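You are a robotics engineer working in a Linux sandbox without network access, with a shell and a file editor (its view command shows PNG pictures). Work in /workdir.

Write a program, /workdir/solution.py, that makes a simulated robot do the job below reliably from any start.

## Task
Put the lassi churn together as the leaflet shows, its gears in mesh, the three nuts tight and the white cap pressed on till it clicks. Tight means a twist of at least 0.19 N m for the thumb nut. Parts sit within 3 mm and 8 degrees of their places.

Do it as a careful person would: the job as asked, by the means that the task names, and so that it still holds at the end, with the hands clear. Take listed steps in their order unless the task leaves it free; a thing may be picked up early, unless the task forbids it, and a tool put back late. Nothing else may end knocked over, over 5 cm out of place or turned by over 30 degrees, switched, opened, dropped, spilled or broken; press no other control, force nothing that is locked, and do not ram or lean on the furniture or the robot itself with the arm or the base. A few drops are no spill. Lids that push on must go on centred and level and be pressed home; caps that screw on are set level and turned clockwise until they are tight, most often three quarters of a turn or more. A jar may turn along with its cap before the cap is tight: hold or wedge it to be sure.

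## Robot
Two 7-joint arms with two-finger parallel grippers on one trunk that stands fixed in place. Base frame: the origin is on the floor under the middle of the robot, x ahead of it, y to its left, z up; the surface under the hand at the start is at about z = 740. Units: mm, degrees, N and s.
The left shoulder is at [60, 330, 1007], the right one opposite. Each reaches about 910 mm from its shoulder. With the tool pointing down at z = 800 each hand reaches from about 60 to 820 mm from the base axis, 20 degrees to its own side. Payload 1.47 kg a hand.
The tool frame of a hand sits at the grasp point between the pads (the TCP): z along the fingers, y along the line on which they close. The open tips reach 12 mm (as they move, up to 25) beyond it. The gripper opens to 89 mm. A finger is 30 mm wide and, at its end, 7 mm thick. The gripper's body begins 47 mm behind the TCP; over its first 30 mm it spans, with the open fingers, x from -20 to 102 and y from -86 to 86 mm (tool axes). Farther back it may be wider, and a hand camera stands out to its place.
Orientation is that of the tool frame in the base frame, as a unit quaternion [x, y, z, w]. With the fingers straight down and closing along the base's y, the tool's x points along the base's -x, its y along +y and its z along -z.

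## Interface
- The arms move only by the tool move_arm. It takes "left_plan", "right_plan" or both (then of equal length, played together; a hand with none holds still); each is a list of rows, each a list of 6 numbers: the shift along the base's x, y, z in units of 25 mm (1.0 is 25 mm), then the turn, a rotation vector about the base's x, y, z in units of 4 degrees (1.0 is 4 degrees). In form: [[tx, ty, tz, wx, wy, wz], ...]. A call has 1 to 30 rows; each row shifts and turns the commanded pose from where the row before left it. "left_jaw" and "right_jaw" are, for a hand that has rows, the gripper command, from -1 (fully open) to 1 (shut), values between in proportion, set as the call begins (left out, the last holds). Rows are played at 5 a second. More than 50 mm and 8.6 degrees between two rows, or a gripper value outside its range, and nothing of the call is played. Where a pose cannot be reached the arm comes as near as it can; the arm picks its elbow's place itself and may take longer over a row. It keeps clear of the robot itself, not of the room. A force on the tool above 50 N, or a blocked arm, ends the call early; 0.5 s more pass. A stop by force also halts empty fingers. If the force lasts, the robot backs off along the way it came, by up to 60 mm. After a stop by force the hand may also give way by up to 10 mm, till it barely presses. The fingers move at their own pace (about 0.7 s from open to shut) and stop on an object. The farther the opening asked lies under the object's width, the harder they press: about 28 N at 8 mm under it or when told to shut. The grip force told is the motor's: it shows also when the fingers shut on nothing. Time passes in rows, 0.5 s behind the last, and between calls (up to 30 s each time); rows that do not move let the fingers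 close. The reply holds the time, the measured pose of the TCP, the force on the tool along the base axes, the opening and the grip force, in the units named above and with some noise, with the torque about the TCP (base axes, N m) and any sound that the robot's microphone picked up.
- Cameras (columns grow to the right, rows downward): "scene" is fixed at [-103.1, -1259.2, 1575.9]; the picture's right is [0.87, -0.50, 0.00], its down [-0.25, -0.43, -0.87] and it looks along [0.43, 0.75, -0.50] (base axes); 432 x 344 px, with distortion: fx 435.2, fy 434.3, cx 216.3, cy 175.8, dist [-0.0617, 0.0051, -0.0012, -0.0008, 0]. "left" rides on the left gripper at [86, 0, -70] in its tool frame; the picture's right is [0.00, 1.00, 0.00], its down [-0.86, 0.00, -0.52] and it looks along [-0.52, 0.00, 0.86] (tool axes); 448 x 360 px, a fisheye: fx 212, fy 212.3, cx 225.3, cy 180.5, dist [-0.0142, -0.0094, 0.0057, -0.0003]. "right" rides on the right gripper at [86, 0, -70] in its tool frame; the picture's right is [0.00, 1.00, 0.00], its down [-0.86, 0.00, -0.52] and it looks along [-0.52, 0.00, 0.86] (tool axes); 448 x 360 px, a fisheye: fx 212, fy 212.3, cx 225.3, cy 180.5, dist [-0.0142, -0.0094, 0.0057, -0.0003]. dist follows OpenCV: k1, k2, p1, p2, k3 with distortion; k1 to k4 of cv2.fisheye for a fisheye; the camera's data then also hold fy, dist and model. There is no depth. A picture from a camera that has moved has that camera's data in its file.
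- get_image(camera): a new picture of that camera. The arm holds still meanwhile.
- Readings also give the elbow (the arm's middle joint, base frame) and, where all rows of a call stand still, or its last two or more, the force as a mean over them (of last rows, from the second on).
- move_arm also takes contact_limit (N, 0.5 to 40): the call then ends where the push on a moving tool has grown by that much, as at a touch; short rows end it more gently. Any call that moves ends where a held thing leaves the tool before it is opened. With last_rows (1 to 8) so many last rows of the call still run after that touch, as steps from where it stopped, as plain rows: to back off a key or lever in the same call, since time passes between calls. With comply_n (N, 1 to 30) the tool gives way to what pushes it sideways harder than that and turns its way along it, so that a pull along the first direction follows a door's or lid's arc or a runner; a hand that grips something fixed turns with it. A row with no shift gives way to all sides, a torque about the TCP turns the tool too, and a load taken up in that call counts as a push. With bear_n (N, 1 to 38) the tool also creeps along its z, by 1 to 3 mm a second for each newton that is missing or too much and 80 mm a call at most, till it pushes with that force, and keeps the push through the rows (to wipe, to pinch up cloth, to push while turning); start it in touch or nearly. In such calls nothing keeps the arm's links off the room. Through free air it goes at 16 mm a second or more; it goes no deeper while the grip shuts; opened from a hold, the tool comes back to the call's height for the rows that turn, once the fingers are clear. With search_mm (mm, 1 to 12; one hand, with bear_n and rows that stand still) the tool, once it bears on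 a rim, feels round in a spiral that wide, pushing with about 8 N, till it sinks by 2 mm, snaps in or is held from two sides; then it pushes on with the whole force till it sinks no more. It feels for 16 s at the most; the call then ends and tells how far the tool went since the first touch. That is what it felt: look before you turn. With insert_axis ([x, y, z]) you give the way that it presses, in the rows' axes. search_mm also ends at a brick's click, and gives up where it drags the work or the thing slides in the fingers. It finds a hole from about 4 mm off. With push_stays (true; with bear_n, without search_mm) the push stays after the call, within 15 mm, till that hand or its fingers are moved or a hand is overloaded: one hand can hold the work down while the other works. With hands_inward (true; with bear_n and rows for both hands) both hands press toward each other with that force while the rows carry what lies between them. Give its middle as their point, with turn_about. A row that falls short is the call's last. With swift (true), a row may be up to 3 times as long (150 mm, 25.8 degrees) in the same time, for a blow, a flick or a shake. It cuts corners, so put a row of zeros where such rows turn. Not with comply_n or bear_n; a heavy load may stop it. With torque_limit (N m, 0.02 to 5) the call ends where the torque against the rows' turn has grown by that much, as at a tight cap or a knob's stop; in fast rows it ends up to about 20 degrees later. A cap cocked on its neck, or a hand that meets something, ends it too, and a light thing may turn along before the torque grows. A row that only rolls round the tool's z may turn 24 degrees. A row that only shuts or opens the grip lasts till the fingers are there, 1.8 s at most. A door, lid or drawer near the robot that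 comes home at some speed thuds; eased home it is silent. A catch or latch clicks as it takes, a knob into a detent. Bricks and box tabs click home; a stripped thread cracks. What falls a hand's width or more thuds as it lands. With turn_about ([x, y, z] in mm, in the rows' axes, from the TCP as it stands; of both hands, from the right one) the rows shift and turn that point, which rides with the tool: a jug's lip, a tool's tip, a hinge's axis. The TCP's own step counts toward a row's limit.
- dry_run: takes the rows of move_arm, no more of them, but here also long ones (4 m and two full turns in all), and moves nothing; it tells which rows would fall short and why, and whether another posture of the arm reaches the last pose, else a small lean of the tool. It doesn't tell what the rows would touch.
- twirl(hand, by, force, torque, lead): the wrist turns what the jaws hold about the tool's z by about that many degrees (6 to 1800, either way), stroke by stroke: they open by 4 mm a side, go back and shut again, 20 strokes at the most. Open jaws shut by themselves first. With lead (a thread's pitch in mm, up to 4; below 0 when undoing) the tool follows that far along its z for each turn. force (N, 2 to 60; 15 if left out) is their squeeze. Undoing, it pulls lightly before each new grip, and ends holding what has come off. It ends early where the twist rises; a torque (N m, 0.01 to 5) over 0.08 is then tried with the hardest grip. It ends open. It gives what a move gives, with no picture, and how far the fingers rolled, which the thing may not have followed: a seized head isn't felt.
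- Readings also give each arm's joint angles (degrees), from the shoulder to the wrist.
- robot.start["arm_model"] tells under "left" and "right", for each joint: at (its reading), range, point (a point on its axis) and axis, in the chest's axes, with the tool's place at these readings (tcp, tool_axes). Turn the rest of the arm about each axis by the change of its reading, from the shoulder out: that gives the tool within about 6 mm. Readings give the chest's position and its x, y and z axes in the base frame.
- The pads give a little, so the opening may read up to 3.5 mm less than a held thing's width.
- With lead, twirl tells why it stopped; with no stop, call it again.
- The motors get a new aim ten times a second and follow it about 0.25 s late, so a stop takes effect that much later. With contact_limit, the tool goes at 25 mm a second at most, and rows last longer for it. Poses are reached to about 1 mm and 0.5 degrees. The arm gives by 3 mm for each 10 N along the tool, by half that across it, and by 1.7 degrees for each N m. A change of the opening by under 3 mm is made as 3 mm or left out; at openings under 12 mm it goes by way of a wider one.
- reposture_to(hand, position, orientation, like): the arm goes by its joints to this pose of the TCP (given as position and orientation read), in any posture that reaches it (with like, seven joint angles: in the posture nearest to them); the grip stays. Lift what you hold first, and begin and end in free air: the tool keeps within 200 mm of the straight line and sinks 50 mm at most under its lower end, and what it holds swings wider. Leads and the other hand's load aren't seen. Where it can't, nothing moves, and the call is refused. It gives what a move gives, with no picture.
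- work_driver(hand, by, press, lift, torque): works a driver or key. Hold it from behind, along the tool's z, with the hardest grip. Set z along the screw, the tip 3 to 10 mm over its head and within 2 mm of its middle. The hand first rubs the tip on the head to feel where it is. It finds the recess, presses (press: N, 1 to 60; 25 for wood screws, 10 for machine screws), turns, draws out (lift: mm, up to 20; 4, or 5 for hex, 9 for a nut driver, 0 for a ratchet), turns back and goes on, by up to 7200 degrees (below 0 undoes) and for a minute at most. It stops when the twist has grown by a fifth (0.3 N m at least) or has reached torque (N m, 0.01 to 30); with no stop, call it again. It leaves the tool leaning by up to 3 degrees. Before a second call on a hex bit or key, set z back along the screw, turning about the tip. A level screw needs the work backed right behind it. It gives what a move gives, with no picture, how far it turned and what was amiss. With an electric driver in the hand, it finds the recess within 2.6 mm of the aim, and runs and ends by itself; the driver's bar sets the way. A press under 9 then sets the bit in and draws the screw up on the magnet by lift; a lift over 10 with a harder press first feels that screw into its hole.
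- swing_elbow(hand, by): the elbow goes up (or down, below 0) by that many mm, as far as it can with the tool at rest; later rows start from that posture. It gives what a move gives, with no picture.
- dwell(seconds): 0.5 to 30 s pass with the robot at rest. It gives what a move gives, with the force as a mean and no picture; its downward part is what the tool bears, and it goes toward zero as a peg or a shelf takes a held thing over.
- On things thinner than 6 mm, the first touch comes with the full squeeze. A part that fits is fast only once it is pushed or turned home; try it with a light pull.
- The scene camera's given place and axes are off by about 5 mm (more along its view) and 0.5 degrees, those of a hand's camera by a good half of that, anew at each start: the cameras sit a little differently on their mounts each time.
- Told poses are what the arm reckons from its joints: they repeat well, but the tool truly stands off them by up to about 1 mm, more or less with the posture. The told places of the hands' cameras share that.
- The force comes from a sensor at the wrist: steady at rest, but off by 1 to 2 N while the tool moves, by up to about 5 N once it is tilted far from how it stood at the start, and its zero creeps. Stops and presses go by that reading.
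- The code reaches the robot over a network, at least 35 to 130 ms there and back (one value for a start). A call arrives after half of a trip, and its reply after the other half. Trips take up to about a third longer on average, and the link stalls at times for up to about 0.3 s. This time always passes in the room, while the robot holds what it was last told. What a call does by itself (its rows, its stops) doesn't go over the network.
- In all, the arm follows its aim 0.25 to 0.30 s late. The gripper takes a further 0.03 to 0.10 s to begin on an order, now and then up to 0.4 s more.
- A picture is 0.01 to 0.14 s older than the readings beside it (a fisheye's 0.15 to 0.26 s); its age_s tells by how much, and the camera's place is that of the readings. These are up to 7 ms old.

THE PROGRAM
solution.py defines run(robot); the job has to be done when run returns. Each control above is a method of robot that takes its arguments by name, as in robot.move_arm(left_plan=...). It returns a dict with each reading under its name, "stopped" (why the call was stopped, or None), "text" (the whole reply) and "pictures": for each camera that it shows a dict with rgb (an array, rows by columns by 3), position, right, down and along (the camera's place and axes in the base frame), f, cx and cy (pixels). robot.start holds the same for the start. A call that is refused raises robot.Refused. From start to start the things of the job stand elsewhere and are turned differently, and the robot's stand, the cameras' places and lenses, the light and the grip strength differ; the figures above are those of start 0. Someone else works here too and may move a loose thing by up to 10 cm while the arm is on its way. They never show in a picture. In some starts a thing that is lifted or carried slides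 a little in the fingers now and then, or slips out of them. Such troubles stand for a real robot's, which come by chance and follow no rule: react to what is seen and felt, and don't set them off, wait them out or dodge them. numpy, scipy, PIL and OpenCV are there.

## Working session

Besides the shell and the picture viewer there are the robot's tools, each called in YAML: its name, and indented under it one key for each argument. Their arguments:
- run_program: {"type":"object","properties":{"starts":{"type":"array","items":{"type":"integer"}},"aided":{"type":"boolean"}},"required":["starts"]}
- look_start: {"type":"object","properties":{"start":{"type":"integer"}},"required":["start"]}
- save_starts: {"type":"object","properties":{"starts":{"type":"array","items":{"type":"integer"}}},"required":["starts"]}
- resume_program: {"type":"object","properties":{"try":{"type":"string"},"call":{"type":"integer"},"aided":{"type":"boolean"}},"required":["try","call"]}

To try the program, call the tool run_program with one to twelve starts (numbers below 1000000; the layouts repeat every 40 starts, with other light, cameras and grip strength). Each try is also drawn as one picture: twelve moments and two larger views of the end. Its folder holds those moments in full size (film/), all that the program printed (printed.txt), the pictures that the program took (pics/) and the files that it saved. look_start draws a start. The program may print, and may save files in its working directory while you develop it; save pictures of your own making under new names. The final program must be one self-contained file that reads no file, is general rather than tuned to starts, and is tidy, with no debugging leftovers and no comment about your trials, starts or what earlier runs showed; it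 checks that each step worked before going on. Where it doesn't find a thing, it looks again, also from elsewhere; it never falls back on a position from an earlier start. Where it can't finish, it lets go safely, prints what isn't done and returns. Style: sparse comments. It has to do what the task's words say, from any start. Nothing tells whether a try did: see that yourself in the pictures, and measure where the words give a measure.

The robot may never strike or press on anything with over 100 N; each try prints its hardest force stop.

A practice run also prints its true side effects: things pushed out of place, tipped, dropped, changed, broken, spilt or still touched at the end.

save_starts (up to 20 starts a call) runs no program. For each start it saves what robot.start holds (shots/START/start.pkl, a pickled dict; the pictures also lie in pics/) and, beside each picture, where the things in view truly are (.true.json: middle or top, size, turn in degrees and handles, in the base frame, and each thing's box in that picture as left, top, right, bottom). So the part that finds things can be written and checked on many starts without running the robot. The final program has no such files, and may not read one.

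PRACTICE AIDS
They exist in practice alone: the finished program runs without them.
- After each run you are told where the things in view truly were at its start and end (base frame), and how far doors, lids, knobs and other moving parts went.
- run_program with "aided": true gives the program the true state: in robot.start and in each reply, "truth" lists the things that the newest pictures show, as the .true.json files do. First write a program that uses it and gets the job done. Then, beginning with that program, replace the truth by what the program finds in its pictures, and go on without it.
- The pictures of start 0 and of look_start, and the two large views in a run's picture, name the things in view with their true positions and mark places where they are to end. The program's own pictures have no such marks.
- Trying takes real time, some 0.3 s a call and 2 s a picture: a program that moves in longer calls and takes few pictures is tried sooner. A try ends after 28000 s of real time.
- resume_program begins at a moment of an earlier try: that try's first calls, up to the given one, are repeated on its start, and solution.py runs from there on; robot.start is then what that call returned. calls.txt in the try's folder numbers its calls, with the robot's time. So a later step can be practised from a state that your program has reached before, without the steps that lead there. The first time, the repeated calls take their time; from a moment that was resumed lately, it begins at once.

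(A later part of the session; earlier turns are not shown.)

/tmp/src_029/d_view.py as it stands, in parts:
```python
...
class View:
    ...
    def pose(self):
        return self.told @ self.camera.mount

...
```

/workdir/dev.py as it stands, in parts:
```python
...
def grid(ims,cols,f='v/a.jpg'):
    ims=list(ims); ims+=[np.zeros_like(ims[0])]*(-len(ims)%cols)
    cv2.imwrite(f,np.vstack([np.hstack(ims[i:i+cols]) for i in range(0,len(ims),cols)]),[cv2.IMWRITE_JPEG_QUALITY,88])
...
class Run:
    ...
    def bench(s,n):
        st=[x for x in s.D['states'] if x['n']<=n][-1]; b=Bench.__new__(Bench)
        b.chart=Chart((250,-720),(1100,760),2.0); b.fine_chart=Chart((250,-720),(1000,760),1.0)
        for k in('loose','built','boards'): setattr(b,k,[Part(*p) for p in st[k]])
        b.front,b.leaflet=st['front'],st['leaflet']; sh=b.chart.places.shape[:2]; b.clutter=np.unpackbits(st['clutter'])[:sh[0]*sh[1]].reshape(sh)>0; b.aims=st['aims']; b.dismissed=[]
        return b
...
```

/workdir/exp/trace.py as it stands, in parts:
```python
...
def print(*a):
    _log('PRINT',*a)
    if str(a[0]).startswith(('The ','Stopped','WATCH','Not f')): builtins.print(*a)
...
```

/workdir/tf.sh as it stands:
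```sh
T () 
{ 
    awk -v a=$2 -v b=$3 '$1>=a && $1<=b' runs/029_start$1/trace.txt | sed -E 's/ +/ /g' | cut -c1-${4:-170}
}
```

```bash
cd /workdir && cat src/g_arm.py; cat dev.py | head -120; sed -n 936,958p runs/029_start144/calls.txt | cut -c1-200
```

```text
# ---------------------------------------------------------------- the arms

WRIST = np.array([0, 0, -247.0])


class Mishap(Exception):
    """A step did not work out; it may be tried again."""


class Slip(Mishap):
    """The part has left the fingers."""


def pointing(heading, pitch=0.0):
    """Tool orientation with the fingers down and the camera looking along the heading; pitch lowers the camera."""
    return turn(z=heading) @ turn(y=180 - pitch)


def heading_of(tool):
    return yaw_of(tool @ turn(y=180))


class Arm:
    def __init__(self, robot, side):
        self.robot, self.side = robot, side
        self.camera = Camera()
        model = robot.start['arm_model'][side]
        chest = shift(*robot.start['chest position'])
        chest[:3, :3] = Rotation.from_matrix(np.transpose(robot.start['chest axes'])).as_matrix()
        self.pivots, self.axes = apply(chest, model['point']), unit(np.array(model['axis']) @ chest[:3, :3].T)
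        self.model_joints, self.limits = np.array(model['at']), np.array(model['range'])
        self.model_tool = chest @ shift(*model['tcp'])
        self.model_tool[:3, :3] = chest[:3, :3] @ Rotation.from_matrix(np.transpose(model['tool_axes'])).as_matrix()
        self.shoulder = self.pivots[1]
        self.read(robot.start)
        self.aim = self.pose
        self.held = None  # a part whose pose is given in the tool's frame
        self.grip = self.origin = None  # how and where it was taken
        self.clarity = 0.0  # how well it showed in the fingers then
        self.barred = []  # tool poses that it has failed to get to
        self.sight = View(robot.start['pictures'][side], self.camera, self.pose, self.opening)
        outside = np.sign(self.shoulder[1])
        self.rest = shift(330, 520 * outside, 1020) @ pointing(-90 * outside)

    def read(self, reply):
        side = self.side
        self.pose = shift(*reply[side + '_position'])
        self.pose[:3, :3] = Rotation.from_quat(reply[side + '_orientation']).as_matrix()
        self.opening, self.joints = reply[side + '_gripper_width'], np.array(reply[side + '_joint angles'])
        self.text, self.stopped = reply['text'], reply['stopped']
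        return self.stopped

    def forward(self, joints):
        """Tool pose, and each joint's pivot and axis, at these joint angles."""
        chain, pivots, axes = np.eye(4), [], []
        for pivot, axis, angle in zip(self.pivots, self.axes, joints - self.model_joints):
            pivots.append(apply(chain, pivot))
            axes.append(chain[:3, :3] @ axis)
            link = turn(*axis * angle)
            link[:3, 3] = pivot - link[:3, :3] @ pivot
            chain = chain @ link
        return chain @ self.model_tool, np.array(pivots), np.array(axes)

    def may_reach(self, tools):
        """Whether the wrist would be within the arm's length, and clear of the other arm's base."""
        wrists = apply_each(tools, WRIST[None])[..., 0, :]
        clear = np.linalg.norm(wrists[..., :2] - self.shoulder[:2] * [1, -1], axis=-1) > 250
        return clear & (np.linalg.norm(wrists - self.shoulder, axis=-1) < 735)

    def posture(self, tool, roll_room=12.0):
        """Elbow-up joint angles for a tool pose; None if they are near a limit, a stretched arm or a flipped wrist."""
        if not self.may_reach(tool):
            return None
        outward = bearing(apply(tool, WRIST) - self.shoulder)
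        sense = np.sign(self.axes[0, 2])
        joints = np.array([sense * outward, 25, 0, 100, 0, 55, sense * (180 - (heading_of(tool) - outward) % 360)])
        for _ in range(16):
            reached, pivots, axes = self.forward(joints)
            error = between(reached, tool) / [5, 5, 5, 1, 1, 1]
            if np.linalg.norm(error) < 0.1:
                joints[6] = wrap(joints[6])
                easy = 20 < joints[3] < 171 and 14 < joints[5] < 160 and abs(joints[4]) < 120
                return joints if easy and abs(joints[6]) < self.limits[6, 1] - roll_room else None
            slopes = np.r_[np.radians(np.cross(axes, reached[:3, 3] - pivots).T) / 5, axes.T]
            slopes[:, 2] = 0
            step = slopes.T @ np.linalg.solve(slopes @ slopes.T + 1e-4 * np.eye(6), error)
            joints = joints + step * min(1, 25 / abs(step).max())
        return None

    def reaches(self, *tools):
        if any(np.linalg.norm(between(tool, other)) < 32 for tool in tools for other in self.barred):
            return False
        return all(self.posture(tool) is not None for tool in tools)

    def play(self, steps, opening=None, **options):
        """Runs rows given in mm and degrees; tells why they were stopped, if they were."""
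        order = {self.side + '_plan': (np.array(steps, float) / [25, 25, 25, 4, 4, 4]).tolist()}
        if opening is not None:
            order[self.side + '_jaw'] = float(np.clip(1 - opening / 44.5, -1, 1))
        start = self.aim
        self.read(self.robot.move_arm(**order, **options))
        for step in steps:
            self.aim = nudged(self.aim, np.array(step, float))
        if 'bear_n' in options or self.stopped and 'contact_limit' not in options:
            self.aim = self.pose
        elif self.stopped:
            way = between(start, self.aim)
            self.aim = nudged(start, way * (between(start, self.pose) @ way) / (way @ way + 1e-9))
        return self.stopped

    def move(self, *goals, pace=30.0, spin=8.0, rest=0, **options):
        """Goes straight from pose to pose, `pace` mm and `spin` degrees a row at most."""
        steps = []
        for way in map(between, (self.aim, *goals), goals):
            count = int(np.ceil(max(np.linalg.norm(way[:3]) / pace, np.linalg.norm(way[3:]) / spin) - 1e-3))
            steps += [way / max(count, 1)] * count
        steps += [np.zeros(6)] * max(rest, not steps)
        for first in range(0, len(steps), 30):
            if self.play(steps[first:first + 30], **options):
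                break
        return self.stopped

    def rise(self, height, **options):
        return self.move(shift(z=height) @ self.aim, **options)

    def roll(self, angle, spin=23.5, **options):
        """Turns the hand about its own axis; with the fingers down, a positive angle is clockwise."""
        count = int(abs(angle) // spin) + 1
        return self.play([np.r_[0, 0, 0, self.aim[:3, 2] * angle / count]] * count, **options)

    def roll_room(self):
        """The least and the greatest angle by which the hand can roll."""
        sense = np.sign(self.axes[6] @ self.model_tool[:3, 2])
        return np.sort(sense * (self.limits[6] - self.joints[6])) + [18, -18]

    def swing(self, goal):
        """Goes to a pose by the joints, ending elbow up."""
        joints = self.posture(goal, roll_room=3)
        if joints is None:
            raise Mishap(f'the {self.side} arm cannot reach {goal[:3, 3].round()}')
        try:
            self.read(self.robot.reposture_to(hand=self.side, position=goal[:3, 3].tolist(), like=joints.tolist(),
                                              orientation=Rotation.from_matrix(goal[:3, :3]).as_quat().tolist()))
        except self.robot.Refused:
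            return self.move(goal)
        self.aim = self.pose if self.stopped else goal
        return self.stopped

    def back_off(self):
        """Rises a little, and takes aim anew from where the tool really is."""
        self.aim = self.pose
        self.rise(25, pace=10)
        self.swing(shift(z=5) @ self.pose)

    def set_fingers(self, opening):
        self.play(np.zeros((4, 6)), opening)

    def look(self):
        self.play(np.zeros((1, 6)))
        picture = self.robot.get_image(camera=self.side)['pictures'][self.side]
        return View(picture, self.camera, self.pose, self.opening, self.held)


# dev helpers: loads src/[a-z]_*.py into this namespace
import glob,pickle,json,sys,time
for _f in sorted(glob.glob('/workdir/src/[a-y]_*.py')): exec(compile(open(_f).read(),_f,'exec'))
np.set_printoptions(precision=2,suppress=True,linewidth=170)
NOM=shift(86,0,-70); _a=np.arcsin(0.5173); NOM[:3,:3]=np.array([[0,1,0],[-np.cos(_a),0,-np.sin(_a)],[-np.sin(_a),0,np.cos(_a)]]).T
def mkview(pic,cam,opening=89):
    v=View(pic,cam,None,opening); v.hand=v.told@inverse(NOM); v.raw=np.asarray(pic['rgb']); return v
def loadlog(f,cams):
    out=[]
    for n,side,o in pickle.load(open(f,'rb')):
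        v=mkview(o['pictures'][side],cams[side]); v.name=n; v.side=side; out.append(v)
    return out
class P:
    def __init__(s,shape,pose,colour=None): s.shape,s.pose,s.colour=shape,pose,colour
def show(v,parts=(),at=None,half=None,n=300,gain=1.0,img=None,label='',others=()):
    "crop round `at` with the model edges dotted in"
    if at is None: at=apply(parts[0].pose,parts[0].shape.middle)
    if half is None: half=parts[0].shape.radius*1.1+2
    at=np.array(at,float); c=v.project(at[None])[0]; h=half*212/np.linalg.norm(at-v.pose[:3,3]); s=n/(2*h)
    M=np.array([[-s,0,n/2+s*c[0]],[0,-s,n/2+s*c[1]]])
    src=getattr(v,'raw',v.rgb)[...,::-1] if img is None else img
    im=cv2.warpAffine(np.clip(src.astype('f')*gain,0,255).astype(np.uint8),M,(n,n),flags=cv2.INTER_CUBIC)
    for p in parts:
        o=Outline(p.shape,p.pose,v,None,others)
        if len(o.points):
            for q,sd in zip(v.project(apply(p.pose,o.points))@M[:,:2].T+M[:,2],o.sides):
                cv2.circle(im,tuple(int(x) for x in np.round(q*4)),4,(0,255,255) if sd else (255,0,255),-1,cv2.LINE_AA,2)
    if label: cv2.putText(im,str(label),(2,12),0,0.42,(0,0,0),3); cv2.putText(im,str(label),(2,12),0,0.42,(255,255,255),1)
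    return im
def grid(ims,cols,f='v/a.jpg'):
    ims=list(ims); ims+=[np.zeros_like(ims[0])]*(-len(ims)%cols)
    cv2.imwrite(f,np.vstack([np.hstack(ims[i:i+cols]) for i in range(0,len(ims),cols)]),[cv2.IMWRITE_JPEG_QUALITY,88])
def sift_ba(cam,V):
    from scipy.optimize import least_squares
    S=cv2.SIFT_create(contrastThreshold=0.02); F=[]
    for v in V:
        g=cv2.resize(cv2.cvtColor(v.raw,cv2.COLOR_RGB2GRAY),None,fx=2,fy=2,interpolation=cv2.INTER_CUBIC)
        m=np.zeros_like(g); m[:430]=1
        k,d=S.detectAndCompute(g,m); F.append(((np.array([x.pt for x in k])-0.75)/2,d))
    A=[]
    for i,j in itertools.combinations(range(len(V)),2):
        if np.linalg.norm(V[i].told[:3,3]-V[j].told[:3,3])<15: continue
        M=[a for a,b in cv2.BFMatcher().knnMatch(F[i][1],F[j][1],k=2) if a.distance<.75*b.distance]
        if len(M)>5: A.append((i,j,F[i][0][[m.queryIdx for m in M]],F[j][0][[m.trainIdx for m in M]]))
    def res(x):
        cam.mount=nudged(np.eye(4),x); r=[]
        for i,j,a,b in A:
            ra,rb=V[i].rays(a),V[j].rays(b); t=unit(V[i].pose[:3,3]-V[j].pose[:3,3])
            r.append(212*(unit(np.cross(t,ra))*rb).sum(1))
        return np.r_[np.concatenate(r),x/[3,3,3,.3,.3,.3]*.3]
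    x=np.zeros(6)
    for s in (4,1.5,.5): x=least_squares(res,x,loss='cauchy',f_scale=s).x
    r=res(x); print('sift',x,len(r),(abs(r)<1).sum())
def loadlog(f,cams):
    out=[]
    for n,side,o in pickle.load(open(f,'rb')):
        v=mkview(o['pictures'][side],cams[side],o.get('w',89)); v.name=n; v.side=side; v.o=o; out.append(v)
    return out
def cams32():
    c=dict(left=Camera(),right=Camera()); c['right'].mount=nudged(np.eye(4),np.array([3.8,-1,6.8,-.35,.35,.2])); c['left'].mount=nudged(np.eye(4),np.array([-.3,1,2.2,0,.3,0])); return c
def whole(v,n=400,gain=1.2,parts=(),label=''):
    at=v.pose[:3,3]+200*v.rays([225,150]); return show(v,parts,at,140,n,gain,label=label or getattr(v,'name',''))
def loadrun(d):
    c=dict(left=Camera(),right=Camera()); V=loadlog(d+'/log.pkl',c)
    for side in c:
        S=[v for v in V if v.side==side and v.name=='survey'][:6]; calibrate(S)
        if 'learn_colours' in globals(): learn_colours(S)
    return V
KIND=lambda n:{'gear deck':'deck','gear cover':'cover'}.get(n,n if n.endswith('gear') else n.split()[-1])
def tpose(t):
    "pose of a level thing from its truth entry"
    k=KIND(t['name']); R=turn(z=t['yaw']); sh=SHAPES[k]; m=sh.middle.copy()
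    if k=='deck': m[2]=10
    return shift(*t['centre'])@R@shift(*-m)
RUNS=[f'runs/017_start{s}' for s in (45,47,58,69,75,77)]
PAL=dict(table=(150,170,150),wood=(90,150,190),white=(255,255,255),cream=(190,230,240),steel=(130,100,100),black=(0,0,0),brown=(20,50,110),orange=(0,130,255),brass=(0,230,230),red=(0,0,230),green=(0,200,0),blue=(255,0,0),blend=(150,150,170))
class Run:
    "pictures and fits of a traced run"
    def __init__(s,d):
        import os
        s.d=d=d if d.startswith('runs') else glob.glob(f'runs/{d.split(":")[0].zfill(3)}_start{d.split(":")[1]}')[0]
        s.D=D=pickle.load(open(d+'/dbg.pkl','rb')); s.cams={}
        for side,(m,c) in D['cams'].items(): s.cams[side]=Camera(); s.cams[side].mount=m; s.cams[side].cast=c
        F=sorted((int(os.path.basename(f).split('_')[0]),f) for f in glob.glob(d+'/pics/*.png'))
        F=[f for n,f in F if n and 'scene' not in f]; s.meta={v[0]:(v,f) for v,f in zip(D['views'],F)}; s.cache={}; s.fits=D['fits']
    def __getitem__(s,n):
        if isinstance(n,(list,tuple)): return [s[k] for k in n]
        if n not in s.cache:
            (n,side,hand,w,held),f=s.meta[n]; pic=json.load(open(f[:-3]+'json')); pic=pic.get('camera_data',pic); pic['rgb']=cv2.imread(f)[...,::-1]
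            v=View(pic,s.cams[side],hand,w,held and Part(*held)); v.raw=pic['rgb']; v.n=v.name=n; v.side=side; s.cache[n]=v
        return s.cache[n]
    def bench(s,n):
        st=[x for x in s.D['states'] if x['n']<=n][-1]; b=Bench.__new__(Bench)
        b.chart=Chart((250,-720),(1100,760),2.0); b.fine_chart=Chart((250,-720),(1000,760),1.0)
        for k in('loose','built','boards'): setattr(b,k,[Part(*p) for p in st[k]])
        b.front,b.leaflet=st['front'],st['leaflet']; sh=b.chart.places.shape[:2]; b.clutter=np.unpackbits(st['clutter'])[:sh[0]*sh[1]].reshape(sh)>0; b.aims=st['aims']; b.dismissed=[]
        return b
    def showfits(s,n0,n1,n=260,gain=1.1):
        ims=[]
        for k,kind,pose,vs,held in s.fits:
            if n0<=k<=n1:
                for v in s[vs]:
                    if held: v=v.moved(np.eye(4),v.opening)
                    ims.append(show(v,[Part(kind,pose)],half=SHAPES[kind].radius*1.2+6,n=n,gain=gain,label=f'{k} {kind} v{v.n}'))
        return ims
def mosaic(V,z=750,B=None,extra=()):
    ch=Chart((250,-720),(1100,760),2.0); L,w=ch.lay(V,z,lambda v:[v.rgb[...,k] for k in(2,1,0)]); im=np.ascontiguousarray(np.clip(np.moveaxis(L,0,2)*1.2,0,255).astype(np.uint8))
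    if B:
        cv2.drawContours(im,cv2.findContours(np.uint8(B.on_table(ch.places)),cv2.RETR_LIST,cv2.CHAIN_APPROX_NONE)[0],-1,(0,0,255))
    for p in ([*B.loose,*B.built,*B.boards] if B else [])+list(extra):
        q=np.int32((apply(p.pose,p.shape.hull)[:,:2]-ch.low)[:,::-1]/2); cv2.polylines(im,[cv2.convexHull(q)],True,(0,255,255) if p.kind not in WHITE else (255,0,255))
    return im[::-1,::-1]
def survey(R,n0=0): return R[[n for n in R.meta if n>n0][:12]]
936 1532.0 s move_arm
937 1534.4 s move_arm
938 1535.7 s move_arm
939 1537.6 s move_arm
940 1539.7 s move_arm
941 1541.7 s move_arm
942 1543.6 s move_arm
943 1545.0 s move_arm
944 1546.2 s move_arm
945 1548.9 s move_arm
946 1550.8 s move_arm
947 1552.7 s move_arm
948 1553.5 s move_arm
949 1554.7 s move_arm
950 1557.3 s move_arm
951 1559.2 s move_arm
952 1561.1 s move_arm
953 1562.0 s move_arm
954 1563.1 s move_arm
955 1565.8 s move_arm
956 1567.6 s move_arm
957 1574.6 s move_arm
958 1575.9 s reposture_to
```

```bash
cd /workdir && . ./tf.sh; T 154 30 175 190
```

```text
 40 53 find_plate => deck [656.7 274.6 761.1] y-90.2 t0.6 s0.69
 40 53 find_plate => cover [466.2 330.8 758.4] y-98.4 t1.3 s0.55
 40 53 begin => [('pot', [632.0, 6.0]), ('deck', [657.0, 275.0]), ('cover', [470.0, 369.0]), ('shaft', [711.0, -172.0]), ('star', [802.0, -378.0]), ('star', [770.0, -258.0]), ('small gear', 
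 40 53 see_through ======== shaft real 171
 49 94 refit => shaft [45, 49] d[ 0.7 1.3 0.1 -0.1 -0.3 0.8] s0.66
 49 94 refit => shaft [45, 49] d[ 0.6 1.3 0.2 -0. -0.3 -27.7] s0.67
 49 94 refit => shaft [45, 49] d[ 0.7 1.4 0.1 -0.1 -0.3 30. ] s0.67
 49 94 recognise => nut [45, 49] [ 661.9 -149.4 750. ] y-2.0 t0.0 s1.36
 49 94 locate => shaft real 203
 49 94 take right shaft [ 710.6 -171.3 853.7] h94 t0 skew -0 hold [ -0. 0. 102.8] h0 t0 w8 o24
 54 103 refit => shaft [54] d[-0.3 -0.2 -0. 0. 0. -0.6] s0.71
 56 106 lower => -0.6 at [ 710.1 -171.4 853. ] h93 t0 F[0.1 0.3 0.2]
 57 107 take => w8.1 F[0.3 0.3 0.7] grip 28.1
 59 108 refit => HELD shaft [59] d[-0.5 -0.4 -0. -0. 0. -0.5] s0.65
 61 111 > move_arm {} stopped in row 4 (right hand): the held thing left the tool
 62 113 PRINT shaft: the shaft slipped out of the fingers
 71 122 refit => shaft [67, 71] d[-2.9 1.1 -0.1 0.7 0.3 -2.8] s0.23
 71 122 refit => shaft [67, 71] d[-2. 3.3 -0. 1.2 1. 3.9] s0.18
 71 122 refit => shaft [67, 71] d[-3. 0.9 0. 0.9 1.2 24.8] s0.21
 71 122 scan => shaft [67, 71] [684.9 -82.4 750.8] y178.9 t95.5 s0.70
 79 146 refit => shaft [75, 79] d[-0.9 3.2 -0. -0.1 0.2 -1.5] s0.17
 79 146 refit => shaft [75, 79] d[ 1.1 3.6 0.1 0.2 -0.5 -4.9] s0.19
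 79 146 refit => shaft [75, 79] d[-2.6 1.7 -0.1 0.3 0.1 -1.6] s0.19
 79 146 scan => shaft [75, 79] [683.5 -79.6 749.5] y-178.7 t94.1 s0.61
 79 146 locate => shaft real 291
 79 146 slide_pot (696.6641304339489, ([array([634.7, -80.8, 745.9])],))
 88 184 refit => pot [85, 88] d[-1.4 1.8 -0.8 -0.1 -0.1 0.6] s0.45
 88 184 take left pot [571.6 61.6 832.6] h-132 t0 skew -0 hold [ 69.3 -40. 92.6] h60 t0 w4 o20
 93 193 refit => pot [93] d[ 0.8 -0.5 -0. -0.3 -0.1 0. ] s0.39
 95 196 lower => -0.1 at [572.4 60.4 832.1] h-132 t0 F[-0.3 -0.3 -0.1]
 96 197 take => w4.5 F[ 0. -2. 0.] grip 26.5
 106 214 refit => pot [103, 106] d[ 2.3 1. -0.8 -0. -0.2 -0.2] s0.45
 106 214 slide_pot => [517.8 40.7 740. ] y168.0 t0.0
 116 236 refit => shaft [113, 116] d[-2.2 1.6 0. -1.3 0.2 1.2] s0.24
 116 236 refit => shaft [113, 116] d[ -2.1 2.4 -0. -0.2 -0.1 -12.7] s0.22
 116 236 refit => shaft [113, 116] d[-1.5 2.6 -0. -0.3 0. 2.6] s0.18
 116 236 scan => shaft [113, 116] [684.6 -80.9 750.8] y-179.0 t95.2 s0.56
 116 236 take right shaft [640.6 -82.3 771.2] h2 t5 skew -0 hold [-24.3 0. 42. ] h180 t90 w8 o24
 123 261 refit => shaft [123] d[-2.3 -1. -0. -0. -0. -0.3] s0.51
 125 264 lower => -0.3 at [638.5 -83.3 770.9] h1 t5 F[0.3 0.3 0.6]
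 126 266 take => w8.1 F[0.4 0.3 0.8] grip 28.1
 128 266 refit => HELD shaft [128] d[ 0.6 0. -0. -0. -0. -0.9] s0.47
 129 268 set_down [ 490. -182. 762.7] y-79.0 t95.2 tool [ 499. -225.1 783. ] h102 t5
 134 283 lower => 0.2 at [ 499.1 -224.7 783.2] h102 t5 F[0. 0.3 0. ]
 143 294 refit => shaft [140, 143] d[-1. -1.1 0. -0.6 -0.4 -2.7] s0.39
 143 294 refit => shaft [140, 143] d[-1.2 -0.9 0. 0.4 0.1 -6.1] s0.39
 143 294 refit => shaft [140, 143] d[-0.9 -0.8 0. -0.4 -0.3 8.8] s0.37
 143 294 scan => shaft [140, 143] [ 489.4 -180.5 759.8] y-76.8 t95.0 s0.75
 143 294 locate => shaft real 475
 143 294 take right shaft [ 497.9 -223.6 780.3] h102 t5 skew 0 hold [-24.3 0. 42. ] h180 t90 w8 o24
 148 308 refit => shaft [148] d[-0.3 0.8 -0. -0. 0. -0. ] s0.66
 150 311 lower => -0.2 at [ 497.8 -223.1 780.1] h102 t5 F[0. 0.2 0.7]
 151 312 take => w8.1 F[0.1 0.1 0.5] grip 27.8
 153 313 refit => HELD shaft [153] d[-0. 0.6 0. -0. -0. -0.6] s0.70
 154 315 set_down [ 490. -182. 762.4] y-76.8 t95.0 tool [ 498.5 -225.1 782.9] h102 t5
 157 319 lower => -0.7 at [ 498.2 -225.2 782.2] h102 t5 F[0.1 0.3 0.2]
 166 329 refit => shaft [163, 166] d[-0.9 0.1 0. -0.5 -0.4 -6. ] s0.39
 166 329 refit => shaft [163, 166] d[-0.7 -0.3 0. 0.5 0.2 -2.7] s0.41
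 166 329 refit => shaft [163, 166] d[ 0.1 -1.1 0. -1. -0.6 6.3] s0.37
 175 340 refit => shaft [171, 175] d[-0.8 -1.5 -0.2 0.8 0.4 1.4] s0.18
 175 340 refit => shaft [171, 175] d[-1.7 -1. -0.1 0.1 0.9 -5.2] s0.17
 175 340 refit => shaft [171, 175] d[ 1.8 -2.2 0.2 -0.7 1.3 -5.1] s0.16
 175 340 scan => shaft [171, 175] [ 758.8 -138.4 749.8] y-83.7 t94.4 s0.29
```

```bash
cd /workdir && cat src/h_grip.py
```

```text
# ---------------------------------------------------------------- planning grips and paths

QUARTERS, ANY_WAY = np.arange(0, 360, 90.0), np.arange(0, 360, 15.0)


class Hold:
    """A stretch along a part's axis that the fingers can close on, and the headings and pitches at which they can."""

    def __init__(self, width, z0, z1, at=(0, 0), headings=ANY_WAY, worth=0.0, pitch=180, fitting_pitch=5):
        self.width, self.length, self.middle = width, z1 - z0, shift(*at[:2], (z0 + z1) / 2)
        self.headings, self.worth, self.pitch, self.fitting_pitch = headings, worth, pitch, fitting_pitch

    @classmethod
    def by_faces(cls, height, diameter):
        hold = cls(height, 0, diameter, headings=(0, 180), worth=-8, fitting_pitch=-1)
        hold.middle = shift(z=height / 2) @ turn(x=90)
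        return hold

    def poses(self, fitting):
        """Tool poses in the part's frame at which the pads cover enough of the stretch, and their merits."""
        limit = self.fitting_pitch if fitting else self.pitch
        depths = np.arange(-2, self.length / 2 + 0.1, 0.5) if fitting else np.arange(-4, self.length / 2 + 6, 1.5)
        offsets = [0] if limit <= 30 else [0, -4, 4, -8, 8, -11, 11, -14, 14]
        pitch, depth, offset = (a.ravel() for a in np.meshgrid(np.arange(-limit, limit + 1, 5), depths, offsets))
        along = np.linspace(-0.5, 0.5, 41)[:, None] * self.length
        covered = (abs(along * np.sin(np.radians(pitch)) + offset) < 14.5) & (-along * np.cos(np.radians(pitch)) < depth)
        cover = covered.mean(axis=0) * self.length
        keep = cover > min(5.5 if fitting else 3.5, 0.65 * self.length)
        merits = np.minimum(cover, 8 + 0.3 * cover) + self.worth - (0.3 if fitting else 0.02) * abs(pitch) - 0.15 * abs(offset)
        poses = np.array([pointing(0, p) @ shift(o, 0, d - tip_reach(self.width))
                          for p, d, o in zip(pitch[keep], depth[keep], offset[keep])]).reshape(-1, 4, 4)
        return np.vstack([self.middle @ turn(z=heading) @ poses for heading in self.headings]), np.tile(merits[keep], len(self.headings))


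HOLDS = {
    'pot': [Hold(4, 68, RIM, polar(way, 80), (way - 90, way + 90), fitting_pitch=30) for way in ANY_WAY if abs(wrap(way, 180)) > 25],
    'shaft': [Hold(8, 78, 98, headings=QUARTERS), Hold(8, 58, 78, headings=QUARTERS, worth=-1, fitting_pitch=55),
              Hold(8, 32, 52, headings=QUARTERS, worth=2, fitting_pitch=-1)],
    'star': [Hold(39, 1, 13, headings=QUARTERS + 45, worth=5, pitch=0, fitting_pitch=0), Hold(58, 1, 13, headings=QUARTERS)]
    + [Hold(26.5, 0, 14, headings=QUARTERS + 45, worth=-4, fitting_pitch=-1)]
    + [Hold(6.4, 1, 13, polar(way, 24), (way, way + 180), worth=-2, fitting_pitch=-1) for way in QUARTERS],
    'sleeve': [Hold(22, 0, 16), Hold.by_faces(16, 22)],
    'deck': [Hold(30.6, 0, 14, SPOUT, (120 + off, 300 + off), worth=-0.1 * abs(off), fitting_pitch=25) for off in range(-45, 46, 15)],
    'small gear': [Hold(19, 9, 14), Hold(34.6, 0, 9, headings=np.arange(0, 360, 36), worth=-1)],
    'middle gear': [Hold(19, 9, 14), Hold(40.4, 0, 9, headings=np.arange(15, 360, 30), worth=-1)],
    'large gear': [Hold(16, 12, 30)],
    'spacer': [Hold(16, 0, 16), Hold.by_faces(16, 16)],
    'cover': [Hold(27.5, 4, 16, headings=(180 + off,), worth=-0.03 * abs(off), fitting_pitch=20) for off in range(-180, 180, 15)],
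    'nut': [Hold(24.5, 4, 14, fitting_pitch=0)],
    'crank': [Hold(21, 0, 12, headings=(0,), worth=2, fitting_pitch=10), Hold(21, 0, 12, headings=(180,), fitting_pitch=10),
              Hold(19, 16, 38, KNOB, worth=-3, fitting_pitch=-1)],
    'cap': [Hold(17.8, 0, 15, fitting_pitch=0)],
}
# The tilt from which a part that is let go falls upright.
LEAN = {'star': 25, 'sleeve': 30, 'spacer': 24, 'cap': 24, 'nut': 18, 'small gear': 25, 'middle gear': 25, 'large gear': 15, 'crank': 8}


def skin(boxes, pitch):
    points = []
    for low, high in boxes:
        grid = np.array(list(itertools.product(*[np.linspace(a, b, 2 + int((b - a) / pitch)) for a, b in zip(low, high)])))
        points.append(grid[box_distance(grid, low, high) > -0.01])
    return np.vstack(points)


@functools.cache
def hand_points(opening, coarse=False):
    return skin(finger_boxes(opening), 400 if coarse else 6), skin(body_boxes(opening), 400 if coarse else 13)


class Room:
    """Tells how far the hand stays above the things on the bench."""

    def __init__(self, bench, without=()):
        self.chart, self.heights, self.grown = bench.fine_chart, bench.heights(bench.fine_chart, without), {}

    def gap(self, tools, points, margin):
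        if margin not in self.grown:
            kernel = cv2.getStructuringElement(cv2.MORPH_ELLIPSE if margin < 10 else cv2.MORPH_RECT, (2 * margin + 1,) * 2)
            self.grown[margin] = cv2.dilate(self.heights, kernel)
        if tools.ndim > 2 and len(tools) * len(points) > 2e5:
            return np.concatenate([self.gap(half, points, margin) for half in np.array_split(tools, 2)])
        points = apply_each(tools, points)
        return (points[..., 2] - self.chart.at(self.grown[margin], points)).min(axis=-1)

    def hand_gap(self, tools, opening, margin=2, held=None):
        fingers, body = hand_points(round(opening))
        if held:
            fingers = np.r_[fingers, apply(held.pose, held.shape.cloud)]
        return np.minimum(self.gap(tools, fingers, margin), self.gap(tools, body, max(margin, min(2 * margin, 8))) - 3)


class Grip:
    """A way to take a part. In the part's frame, the tool closes at `approach` and then holds it at `hold`."""

    def __init__(self, approach, hold, width, opening):
        self.approach, self.hold, self.width, self.opening = approach, hold, width, opening


def way_in(tools):
    """The steepest direction between the pads, pointing up."""
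    return unit(UP - tools[..., :3, 1] * tools[..., 2:3, 1])


def letting_go(part, holds, width):
    """For each hold the part's best pose, over level ground at height 0, in which to let go of it, and its merit."""
    limit, closing = LEAN.get(part.kind, 0), holds[:, :3, 1]
    leans = [(lean, -3 * (lean / (limit + 1)) ** 2) for lean in np.unique(np.linspace(-limit, limit, 9))] * (part.kind != 'shaft')
    if tilt_of(part.pose) > 100:
        lying = (75, 90, 105, 120) if part.kind == 'cap' else (75, 90)
        leans += [(sense * lean, -12 - 0.006 * (lean - 90) ** 2) for lean in lying for sense in (1, -1)]
    choices = [(Rotation.from_rotvec(lean * closing, degrees=True).as_matrix(), worth) for lean, worth in leans]
    fingers, body = hand_points(round(width), True)
    poses, merits = [], []
    for attitude, worth in choices + [(part.pose[:3, :3], -25)]:
        pose = np.tile(np.eye(4), (len(holds), 1, 1))
        pose[:, :3, :3] = attitude
        rise = (pose @ holds)[:, 2]
        part_low = (pose[:, 2, :3] @ part.shape.hull.T).min(axis=1)
        hand_low = rise[:, 3] + np.minimum((rise[:, :3] @ fingers.T).min(axis=1) - 1.5, (rise[:, :3] @ body.T).min(axis=1) - 6)
        drop, steepness = np.maximum(part_low - hand_low, 0), -rise[:, 2]
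        pose[:, 2, 3] = drop - part_low
        poses.append(pose)
        merits.append(worth - 0.8 * drop - 4 * (1 - steepness) - 100 * ((drop > 4) | (steepness < 0.45)))
    best = np.argmax(merits, axis=0), np.arange(len(holds))
    return np.array(poses)[best], np.array(merits)[best]


def grips(part, room, arm, fitting):
    """Yields the grips by which an arm can take a part where it lies, roughly the best first.

    Where there is no room to meet a part squarely, the fingers come askew and turn it as they close.
    """
    for skew in [0] if fitting or part.shape.radius > 60 else [0, 12, -12, 24, -24, 36, -36, 48, -48]:
        rows = []
        for hold in HOLDS[part.kind]:
            poses, merits = hold.poses(fitting)
            pivot = inverse(part.pose) @ shift(*(part.pose @ hold.middle)[:3, 3])
            tools = part.pose @ pivot @ turn(z=skew) @ inverse(pivot) @ poses
            keep = (tools[:, 2, 2] < -0.45) & arm.may_reach(tools)
            keep[keep] = room.gap(tools[keep], np.vstack(hand_points(round(hold.width), True)), 2) > 1
            poses, tools = poses[keep], tools[keep]
            merits = merits[keep] - 4 * (1 + tools[:, 2, 2]) + 0.8 * tools[:, :3, 0] @ arm.aim[:3, 0]
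            if len(poses) and not fitting:
                merits += letting_go(part, poses, hold.width)[1]
            rows += [(merit, hold.width, pose, tool) for merit, pose, tool in zip(merits, poses, tools) if merit > -60]
        rows.sort(key=lambda row: -row[0])
        for first in range(0, len(rows), 700):
            for grip in clear_grips(part, room, rows[first:first + 700], abs(skew) // 4):
                tool = part.pose @ grip.approach
                if arm.reaches(tool, shift(z=28) @ tool):
                    yield grip


def clear_grips(part, room, rows, extra):
    """Of rows (merit, width, hold, tool), the grips that leave room for the open fingers, the best first."""
    found, back = [], inverse(part.pose)
    for width in {row[1] for row in rows}:
        merits, _, poses, tools = (np.array(column) for column in zip(*[row for row in rows if row[1] == width]))
        keep = ~part.shape.contains(apply_each(back @ tools, hand_points(round(width + extra + 5))[0] + UP)).any(axis=1)
        keep[keep] = room.hand_gap(tools[keep], width) > 1
        merits, poses, tools = merits[keep], poses[keep], tools[keep]
        before = tools.copy()
        before[:, :3, 3] += 20 * way_in(tools)
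        wide, snug = (np.minimum(*[room.hand_gap(at, width + extra + spare, margin) for at in (tools, before)]) > 0.5
                      for spare, margin in ((16, 4), (8, 2)))
        merits = merits + 1.6 * np.minimum(room.hand_gap(tools, width), 2.5) + 3 * wide
        found += [(merits[k], Grip(back @ tools[k], poses[k], width, width + extra + 8 + 8 * wide[k])) for k in np.flatnonzero(snug)]
    return [grip for _, grip in sorted(found, key=lambda entry: -entry[0])]


def plan_fitting(part, room, arm, seats, entry, slack):
    """A grip, and the seat that it serves; the hand may stay `slack` short of the seat and comes down from `entry` above."""
    tried = set()
    for grip in itertools.islice(grips(part, room, arm, True), 500):
        tools = np.array(seats) @ grip.hold
        fresh = [k for k, tool in enumerate(tools) if (tool.round(1) + 0.0).tobytes() not in tried]
        tried.update((tools[k].round(1) + 0.0).tobytes() for k in fresh)
        snug, roomy, full = (room.hand_gap(shift(z=short) @ tools[fresh], grip.width + 9, margin) > 0.5
                             for short, margin in ((slack, 2), (slack, 4), (0, 4)))
        merits = 2 * roomy + 2 * full + 0.5 * tools[fresh, :3, 0] @ (part.pose @ grip.hold)[:3, 0]
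        for k in np.argsort(-merits):
            tool = tools[fresh[k]]
            if snug[k] and arm.posture(tool, 30) is not None and arm.reaches(shift(z=entry + 15) @ tool):
                return grip, seats[fresh[k]]
    return None


def plan_setting_down(part, room, arm, grip, spots, suits=lambda goal: True):
    """The pose in which to let go of a part, so that it comes to stand on one of these spots."""
    pose = letting_go(part, grip.hold[None], grip.width)[0][0]
    straight = heading_of(part.pose @ grip.hold) - heading_of(pose @ grip.hold)
    for spot in spots:
        for yaw in sorted(range(-180, 180, 20), key=abs):
            goal = shift(*spot) @ turn(z=straight + yaw) @ pose
            tool = goal @ grip.hold
            flat = abs(room.chart.at(room.heights, apply(goal, part.shape.cloud)) - spot[2]).max() < 1
            if flat and room.hand_gap(tool, grip.width + 20, 8) > 0.5 and arm.reaches(tool, shift(z=40) @ tool) and suits(goal):
                return goal
    return None


def raised(arm, tool, z):
    """A pose over this one at height z at least, drawn toward the shoulder as far as its reach demands."""
    rise = max(z - tool[2, 3], 0)
    for inward in np.arange(0, rise + 1, 6):
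        pose = shift(*polar(bearing(arm.shoulder - tool[:3, 3]), inward) + rise * UP) @ tool
        joints = arm.posture(pose, roll_room=1)
        if joints is not None:
            return pose, joints
    return None


def plan_route(room, arm, goal, openings, floor):
    """Poses that lead over everything to above a goal, no lower than `floor`, along a straight line of the joints."""
    for z in np.arange(max(floor, min(arm.aim[2, 3], goal[2, 3])), 1100, 15):
        ends = raised(arm, arm.aim, z), raised(arm, goal, z)
        if None in ends:
            continue
        (first, start), (last, end) = ends
        count = int(abs(end - start).max() / 7 + np.linalg.norm((last - first)[:3, 3]) / 60) + 2
        route = [first] + [arm.forward(joints)[0] for joints in np.linspace(start, end, count)[1:-1]] + [last]
        if all(room.hand_gap(np.array(route), opening, 16, arm.held).min() > 14 for opening in openings):
            return route
    raise Mishap(f'the {arm.side} arm finds no way')
```

```bash
cd /workdir && . ./tf.sh; T 154 176 545 150 | grep -v "refit => shaft" | head -70; python - <<'E'
from dev import *
R=Run('29:149'); 
b=R.bench(326)
p=[p for p in b.loose if p.kind=='small gear']; print([(q.kind,q.pose[:3,3]) for q in p])
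ims=[cv2.resize(R[n].raw[...,::-1],(448,360)) for n in (318,321,326)]
R2=Run('29:154')
ims+=[cv2.resize(R2[n].raw[...,::-1],(448,360)) for n in (163,166,175)]
grid(ims,3)
E
```

```text
 185 366 scan => shaft [182, 185] [426.8 57.2 753. ] y-61.2 t95.8 s0.41
 223 430 find_plate => deck [656.7 274. 760.9] y-90.2 t0.6 s0.66
 223 430 find_plate => cover [466.3 330.5 758.5] y-98.5 t1.2 s0.53
 223 430 scan => shaft [189, 193] [ 489.7 -183. 759.2] y-76.7 t94.4 s0.82
 223 430 survey => [('star', [802.0, -378.0]), ('star', [770.0, -258.0]), ('small gear', [612.0, -150.0]), ('middle gear', [424.0, -122.0]), ('large g
 238 478 scan => shaft [234, 238] [ 643.6 -123.6 749.8] y3.8 t94.5 s0.35
 248 507 scan => shaft [245, 248] [495.5 -61.3 753.8] y122.6 t95.6 s0.40
 277 585 find_plate => deck [657.4 273.2 759.2] y-89.9 t0.3 s0.63
 277 585 find_plate => cover [467.3 328.7 756.2] y-98.5 t0.9 s0.50
 277 585 scan => shaft [252, 257] [ 450.2 -119.6 751.1] y-1.7 t93.6 s0.46
 277 585 survey => [('star', [802.0, -378.0]), ('star', [770.0, -258.0]), ('small gear', [612.0, -150.0]), ('middle gear', [424.0, -122.0]), ('large g
 283 621 recognise => spacer [280, 283] [ 478.4 -115.9 740. ] y-6.0 t0.0 s0.73
 293 642 scan => shaft [289, 293] [ 641.1 -123.6 749.6] y4.3 t95.5 s0.33
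 303 670 scan => shaft [300, 303] [420.6 64.3 754. ] y-60.0 t95.8 s0.39
 349 746 find_plate => deck [657.1 274.5 761.3] y-90.0 t0.6 s0.66
 349 746 find_plate => cover [466.7 330.9 758.9] y-98.4 t1.1 s0.53
 349 746 scan => shaft [307, 311] [ 491.3 -181.8 759.3] y-78.9 t94.0 s0.80
 349 746 survey => [('star', [802.0, -378.0]), ('star', [770.0, -258.0]), ('small gear', [612.0, -150.0]), ('middle gear', [424.0, -122.0]), ('large g
 357 785 recognise => sleeve [354, 357] [ 500.2 -261.5 758.5] y-11.1 t71.8 s0.36
 357 785 recognise => cap [354, 357] [ 509.3 -263.2 750. ] y-2.4 t0.0 s0.35
 364 796 scan => shaft [360, 364] [ 758.2 -235.7 750.5] y82.7 t94.8 s0.30
 374 822 scan => shaft [371, 374] [536.4 127.3 750.3] y-179.2 t94.3 s0.15
 411 885 find_plate => deck [656.7 273.9 761.1] y-90.1 t0.4 s0.65
 411 885 find_plate => cover [466.5 330.4 757.9] y-98.5 t1.0 s0.55
 411 885 scan => shaft [378, 382] [ 490.1 -182.9 759. ] y-77.1 t94.6 s0.78
 411 885 survey => [('star', [802.0, -378.0]), ('star', [770.0, -258.0]), ('small gear', [612.0, -150.0]), ('middle gear', [424.0, -122.0]), ('large g
 426 931 scan => shaft [422, 426] [ 740.9 -123.6 748.7] y174.9 t94.6 s0.33
 436 958 scan => shaft [433, 436] [421.2 61.5 754.4] y-59.3 t95.4 s0.36
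 465 1041 find_plate => deck [657.4 273.2 759.4] y-90.0 t0.3 s0.62
 465 1041 find_plate => cover [467.2 328.4 756.1] y-98.7 t1.0 s0.51
 465 1041 scan => shaft [440, 445] [ 489.6 -182.4 759.6] y-75.2 t94.5 s0.57
 465 1041 survey => [('star', [802.0, -378.0]), ('star', [770.0, -258.0]), ('small gear', [612.0, -150.0]), ('middle gear', [424.0, -122.0]), ('large 
 473 1080 recognise => sleeve [470, 473] [ 487.1 -209. 756.9] y-99.8 t85.5 s0.44
 473 1080 recognise => cap [470, 473] [ 491.8 -200.2 750. ] y3.1 t0.0 s0.46
 482 1094 scan => shaft [478, 482] [ 749.6 -244.7 761.1] y85.2 t94.2 s0.23
 493 1124 scan => shaft [490, 493] [506.2 -61.2 753.9] y128.0 t95.3 s0.41
 543 1203 find_plate => deck [657.2 274.7 760.8] y-90.0 t0.7 s0.65
 543 1203 find_plate => cover [466.9 331.1 757.1] y-98.2 t0.7 s0.46
 543 1203 scan => shaft [497, 501] [ 491.6 -181.8 759.2] y-75.8 t93.5 s0.80
 543 1203 survey => [('star', [802.0, -378.0]), ('star', [770.0, -258.0]), ('small gear', [612.0, -150.0]), ('middle gear', [424.0, -122.0]), ('large 
 543 1203 PRINT shaft: the shaft is not to be seen
 543 1203 PRINT Stopped: the shaft could not be fitted
 545 1240 PRINT Not fitted: shaft, star, sleeve, star, deck, small gear, middle gear, large gear, spacer, spacer, spacer, cover, nut, nut, nut, crank,
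 545 1240 END real 1905
[('small gear', array([531.33,  11.89, 750.01]))]
```

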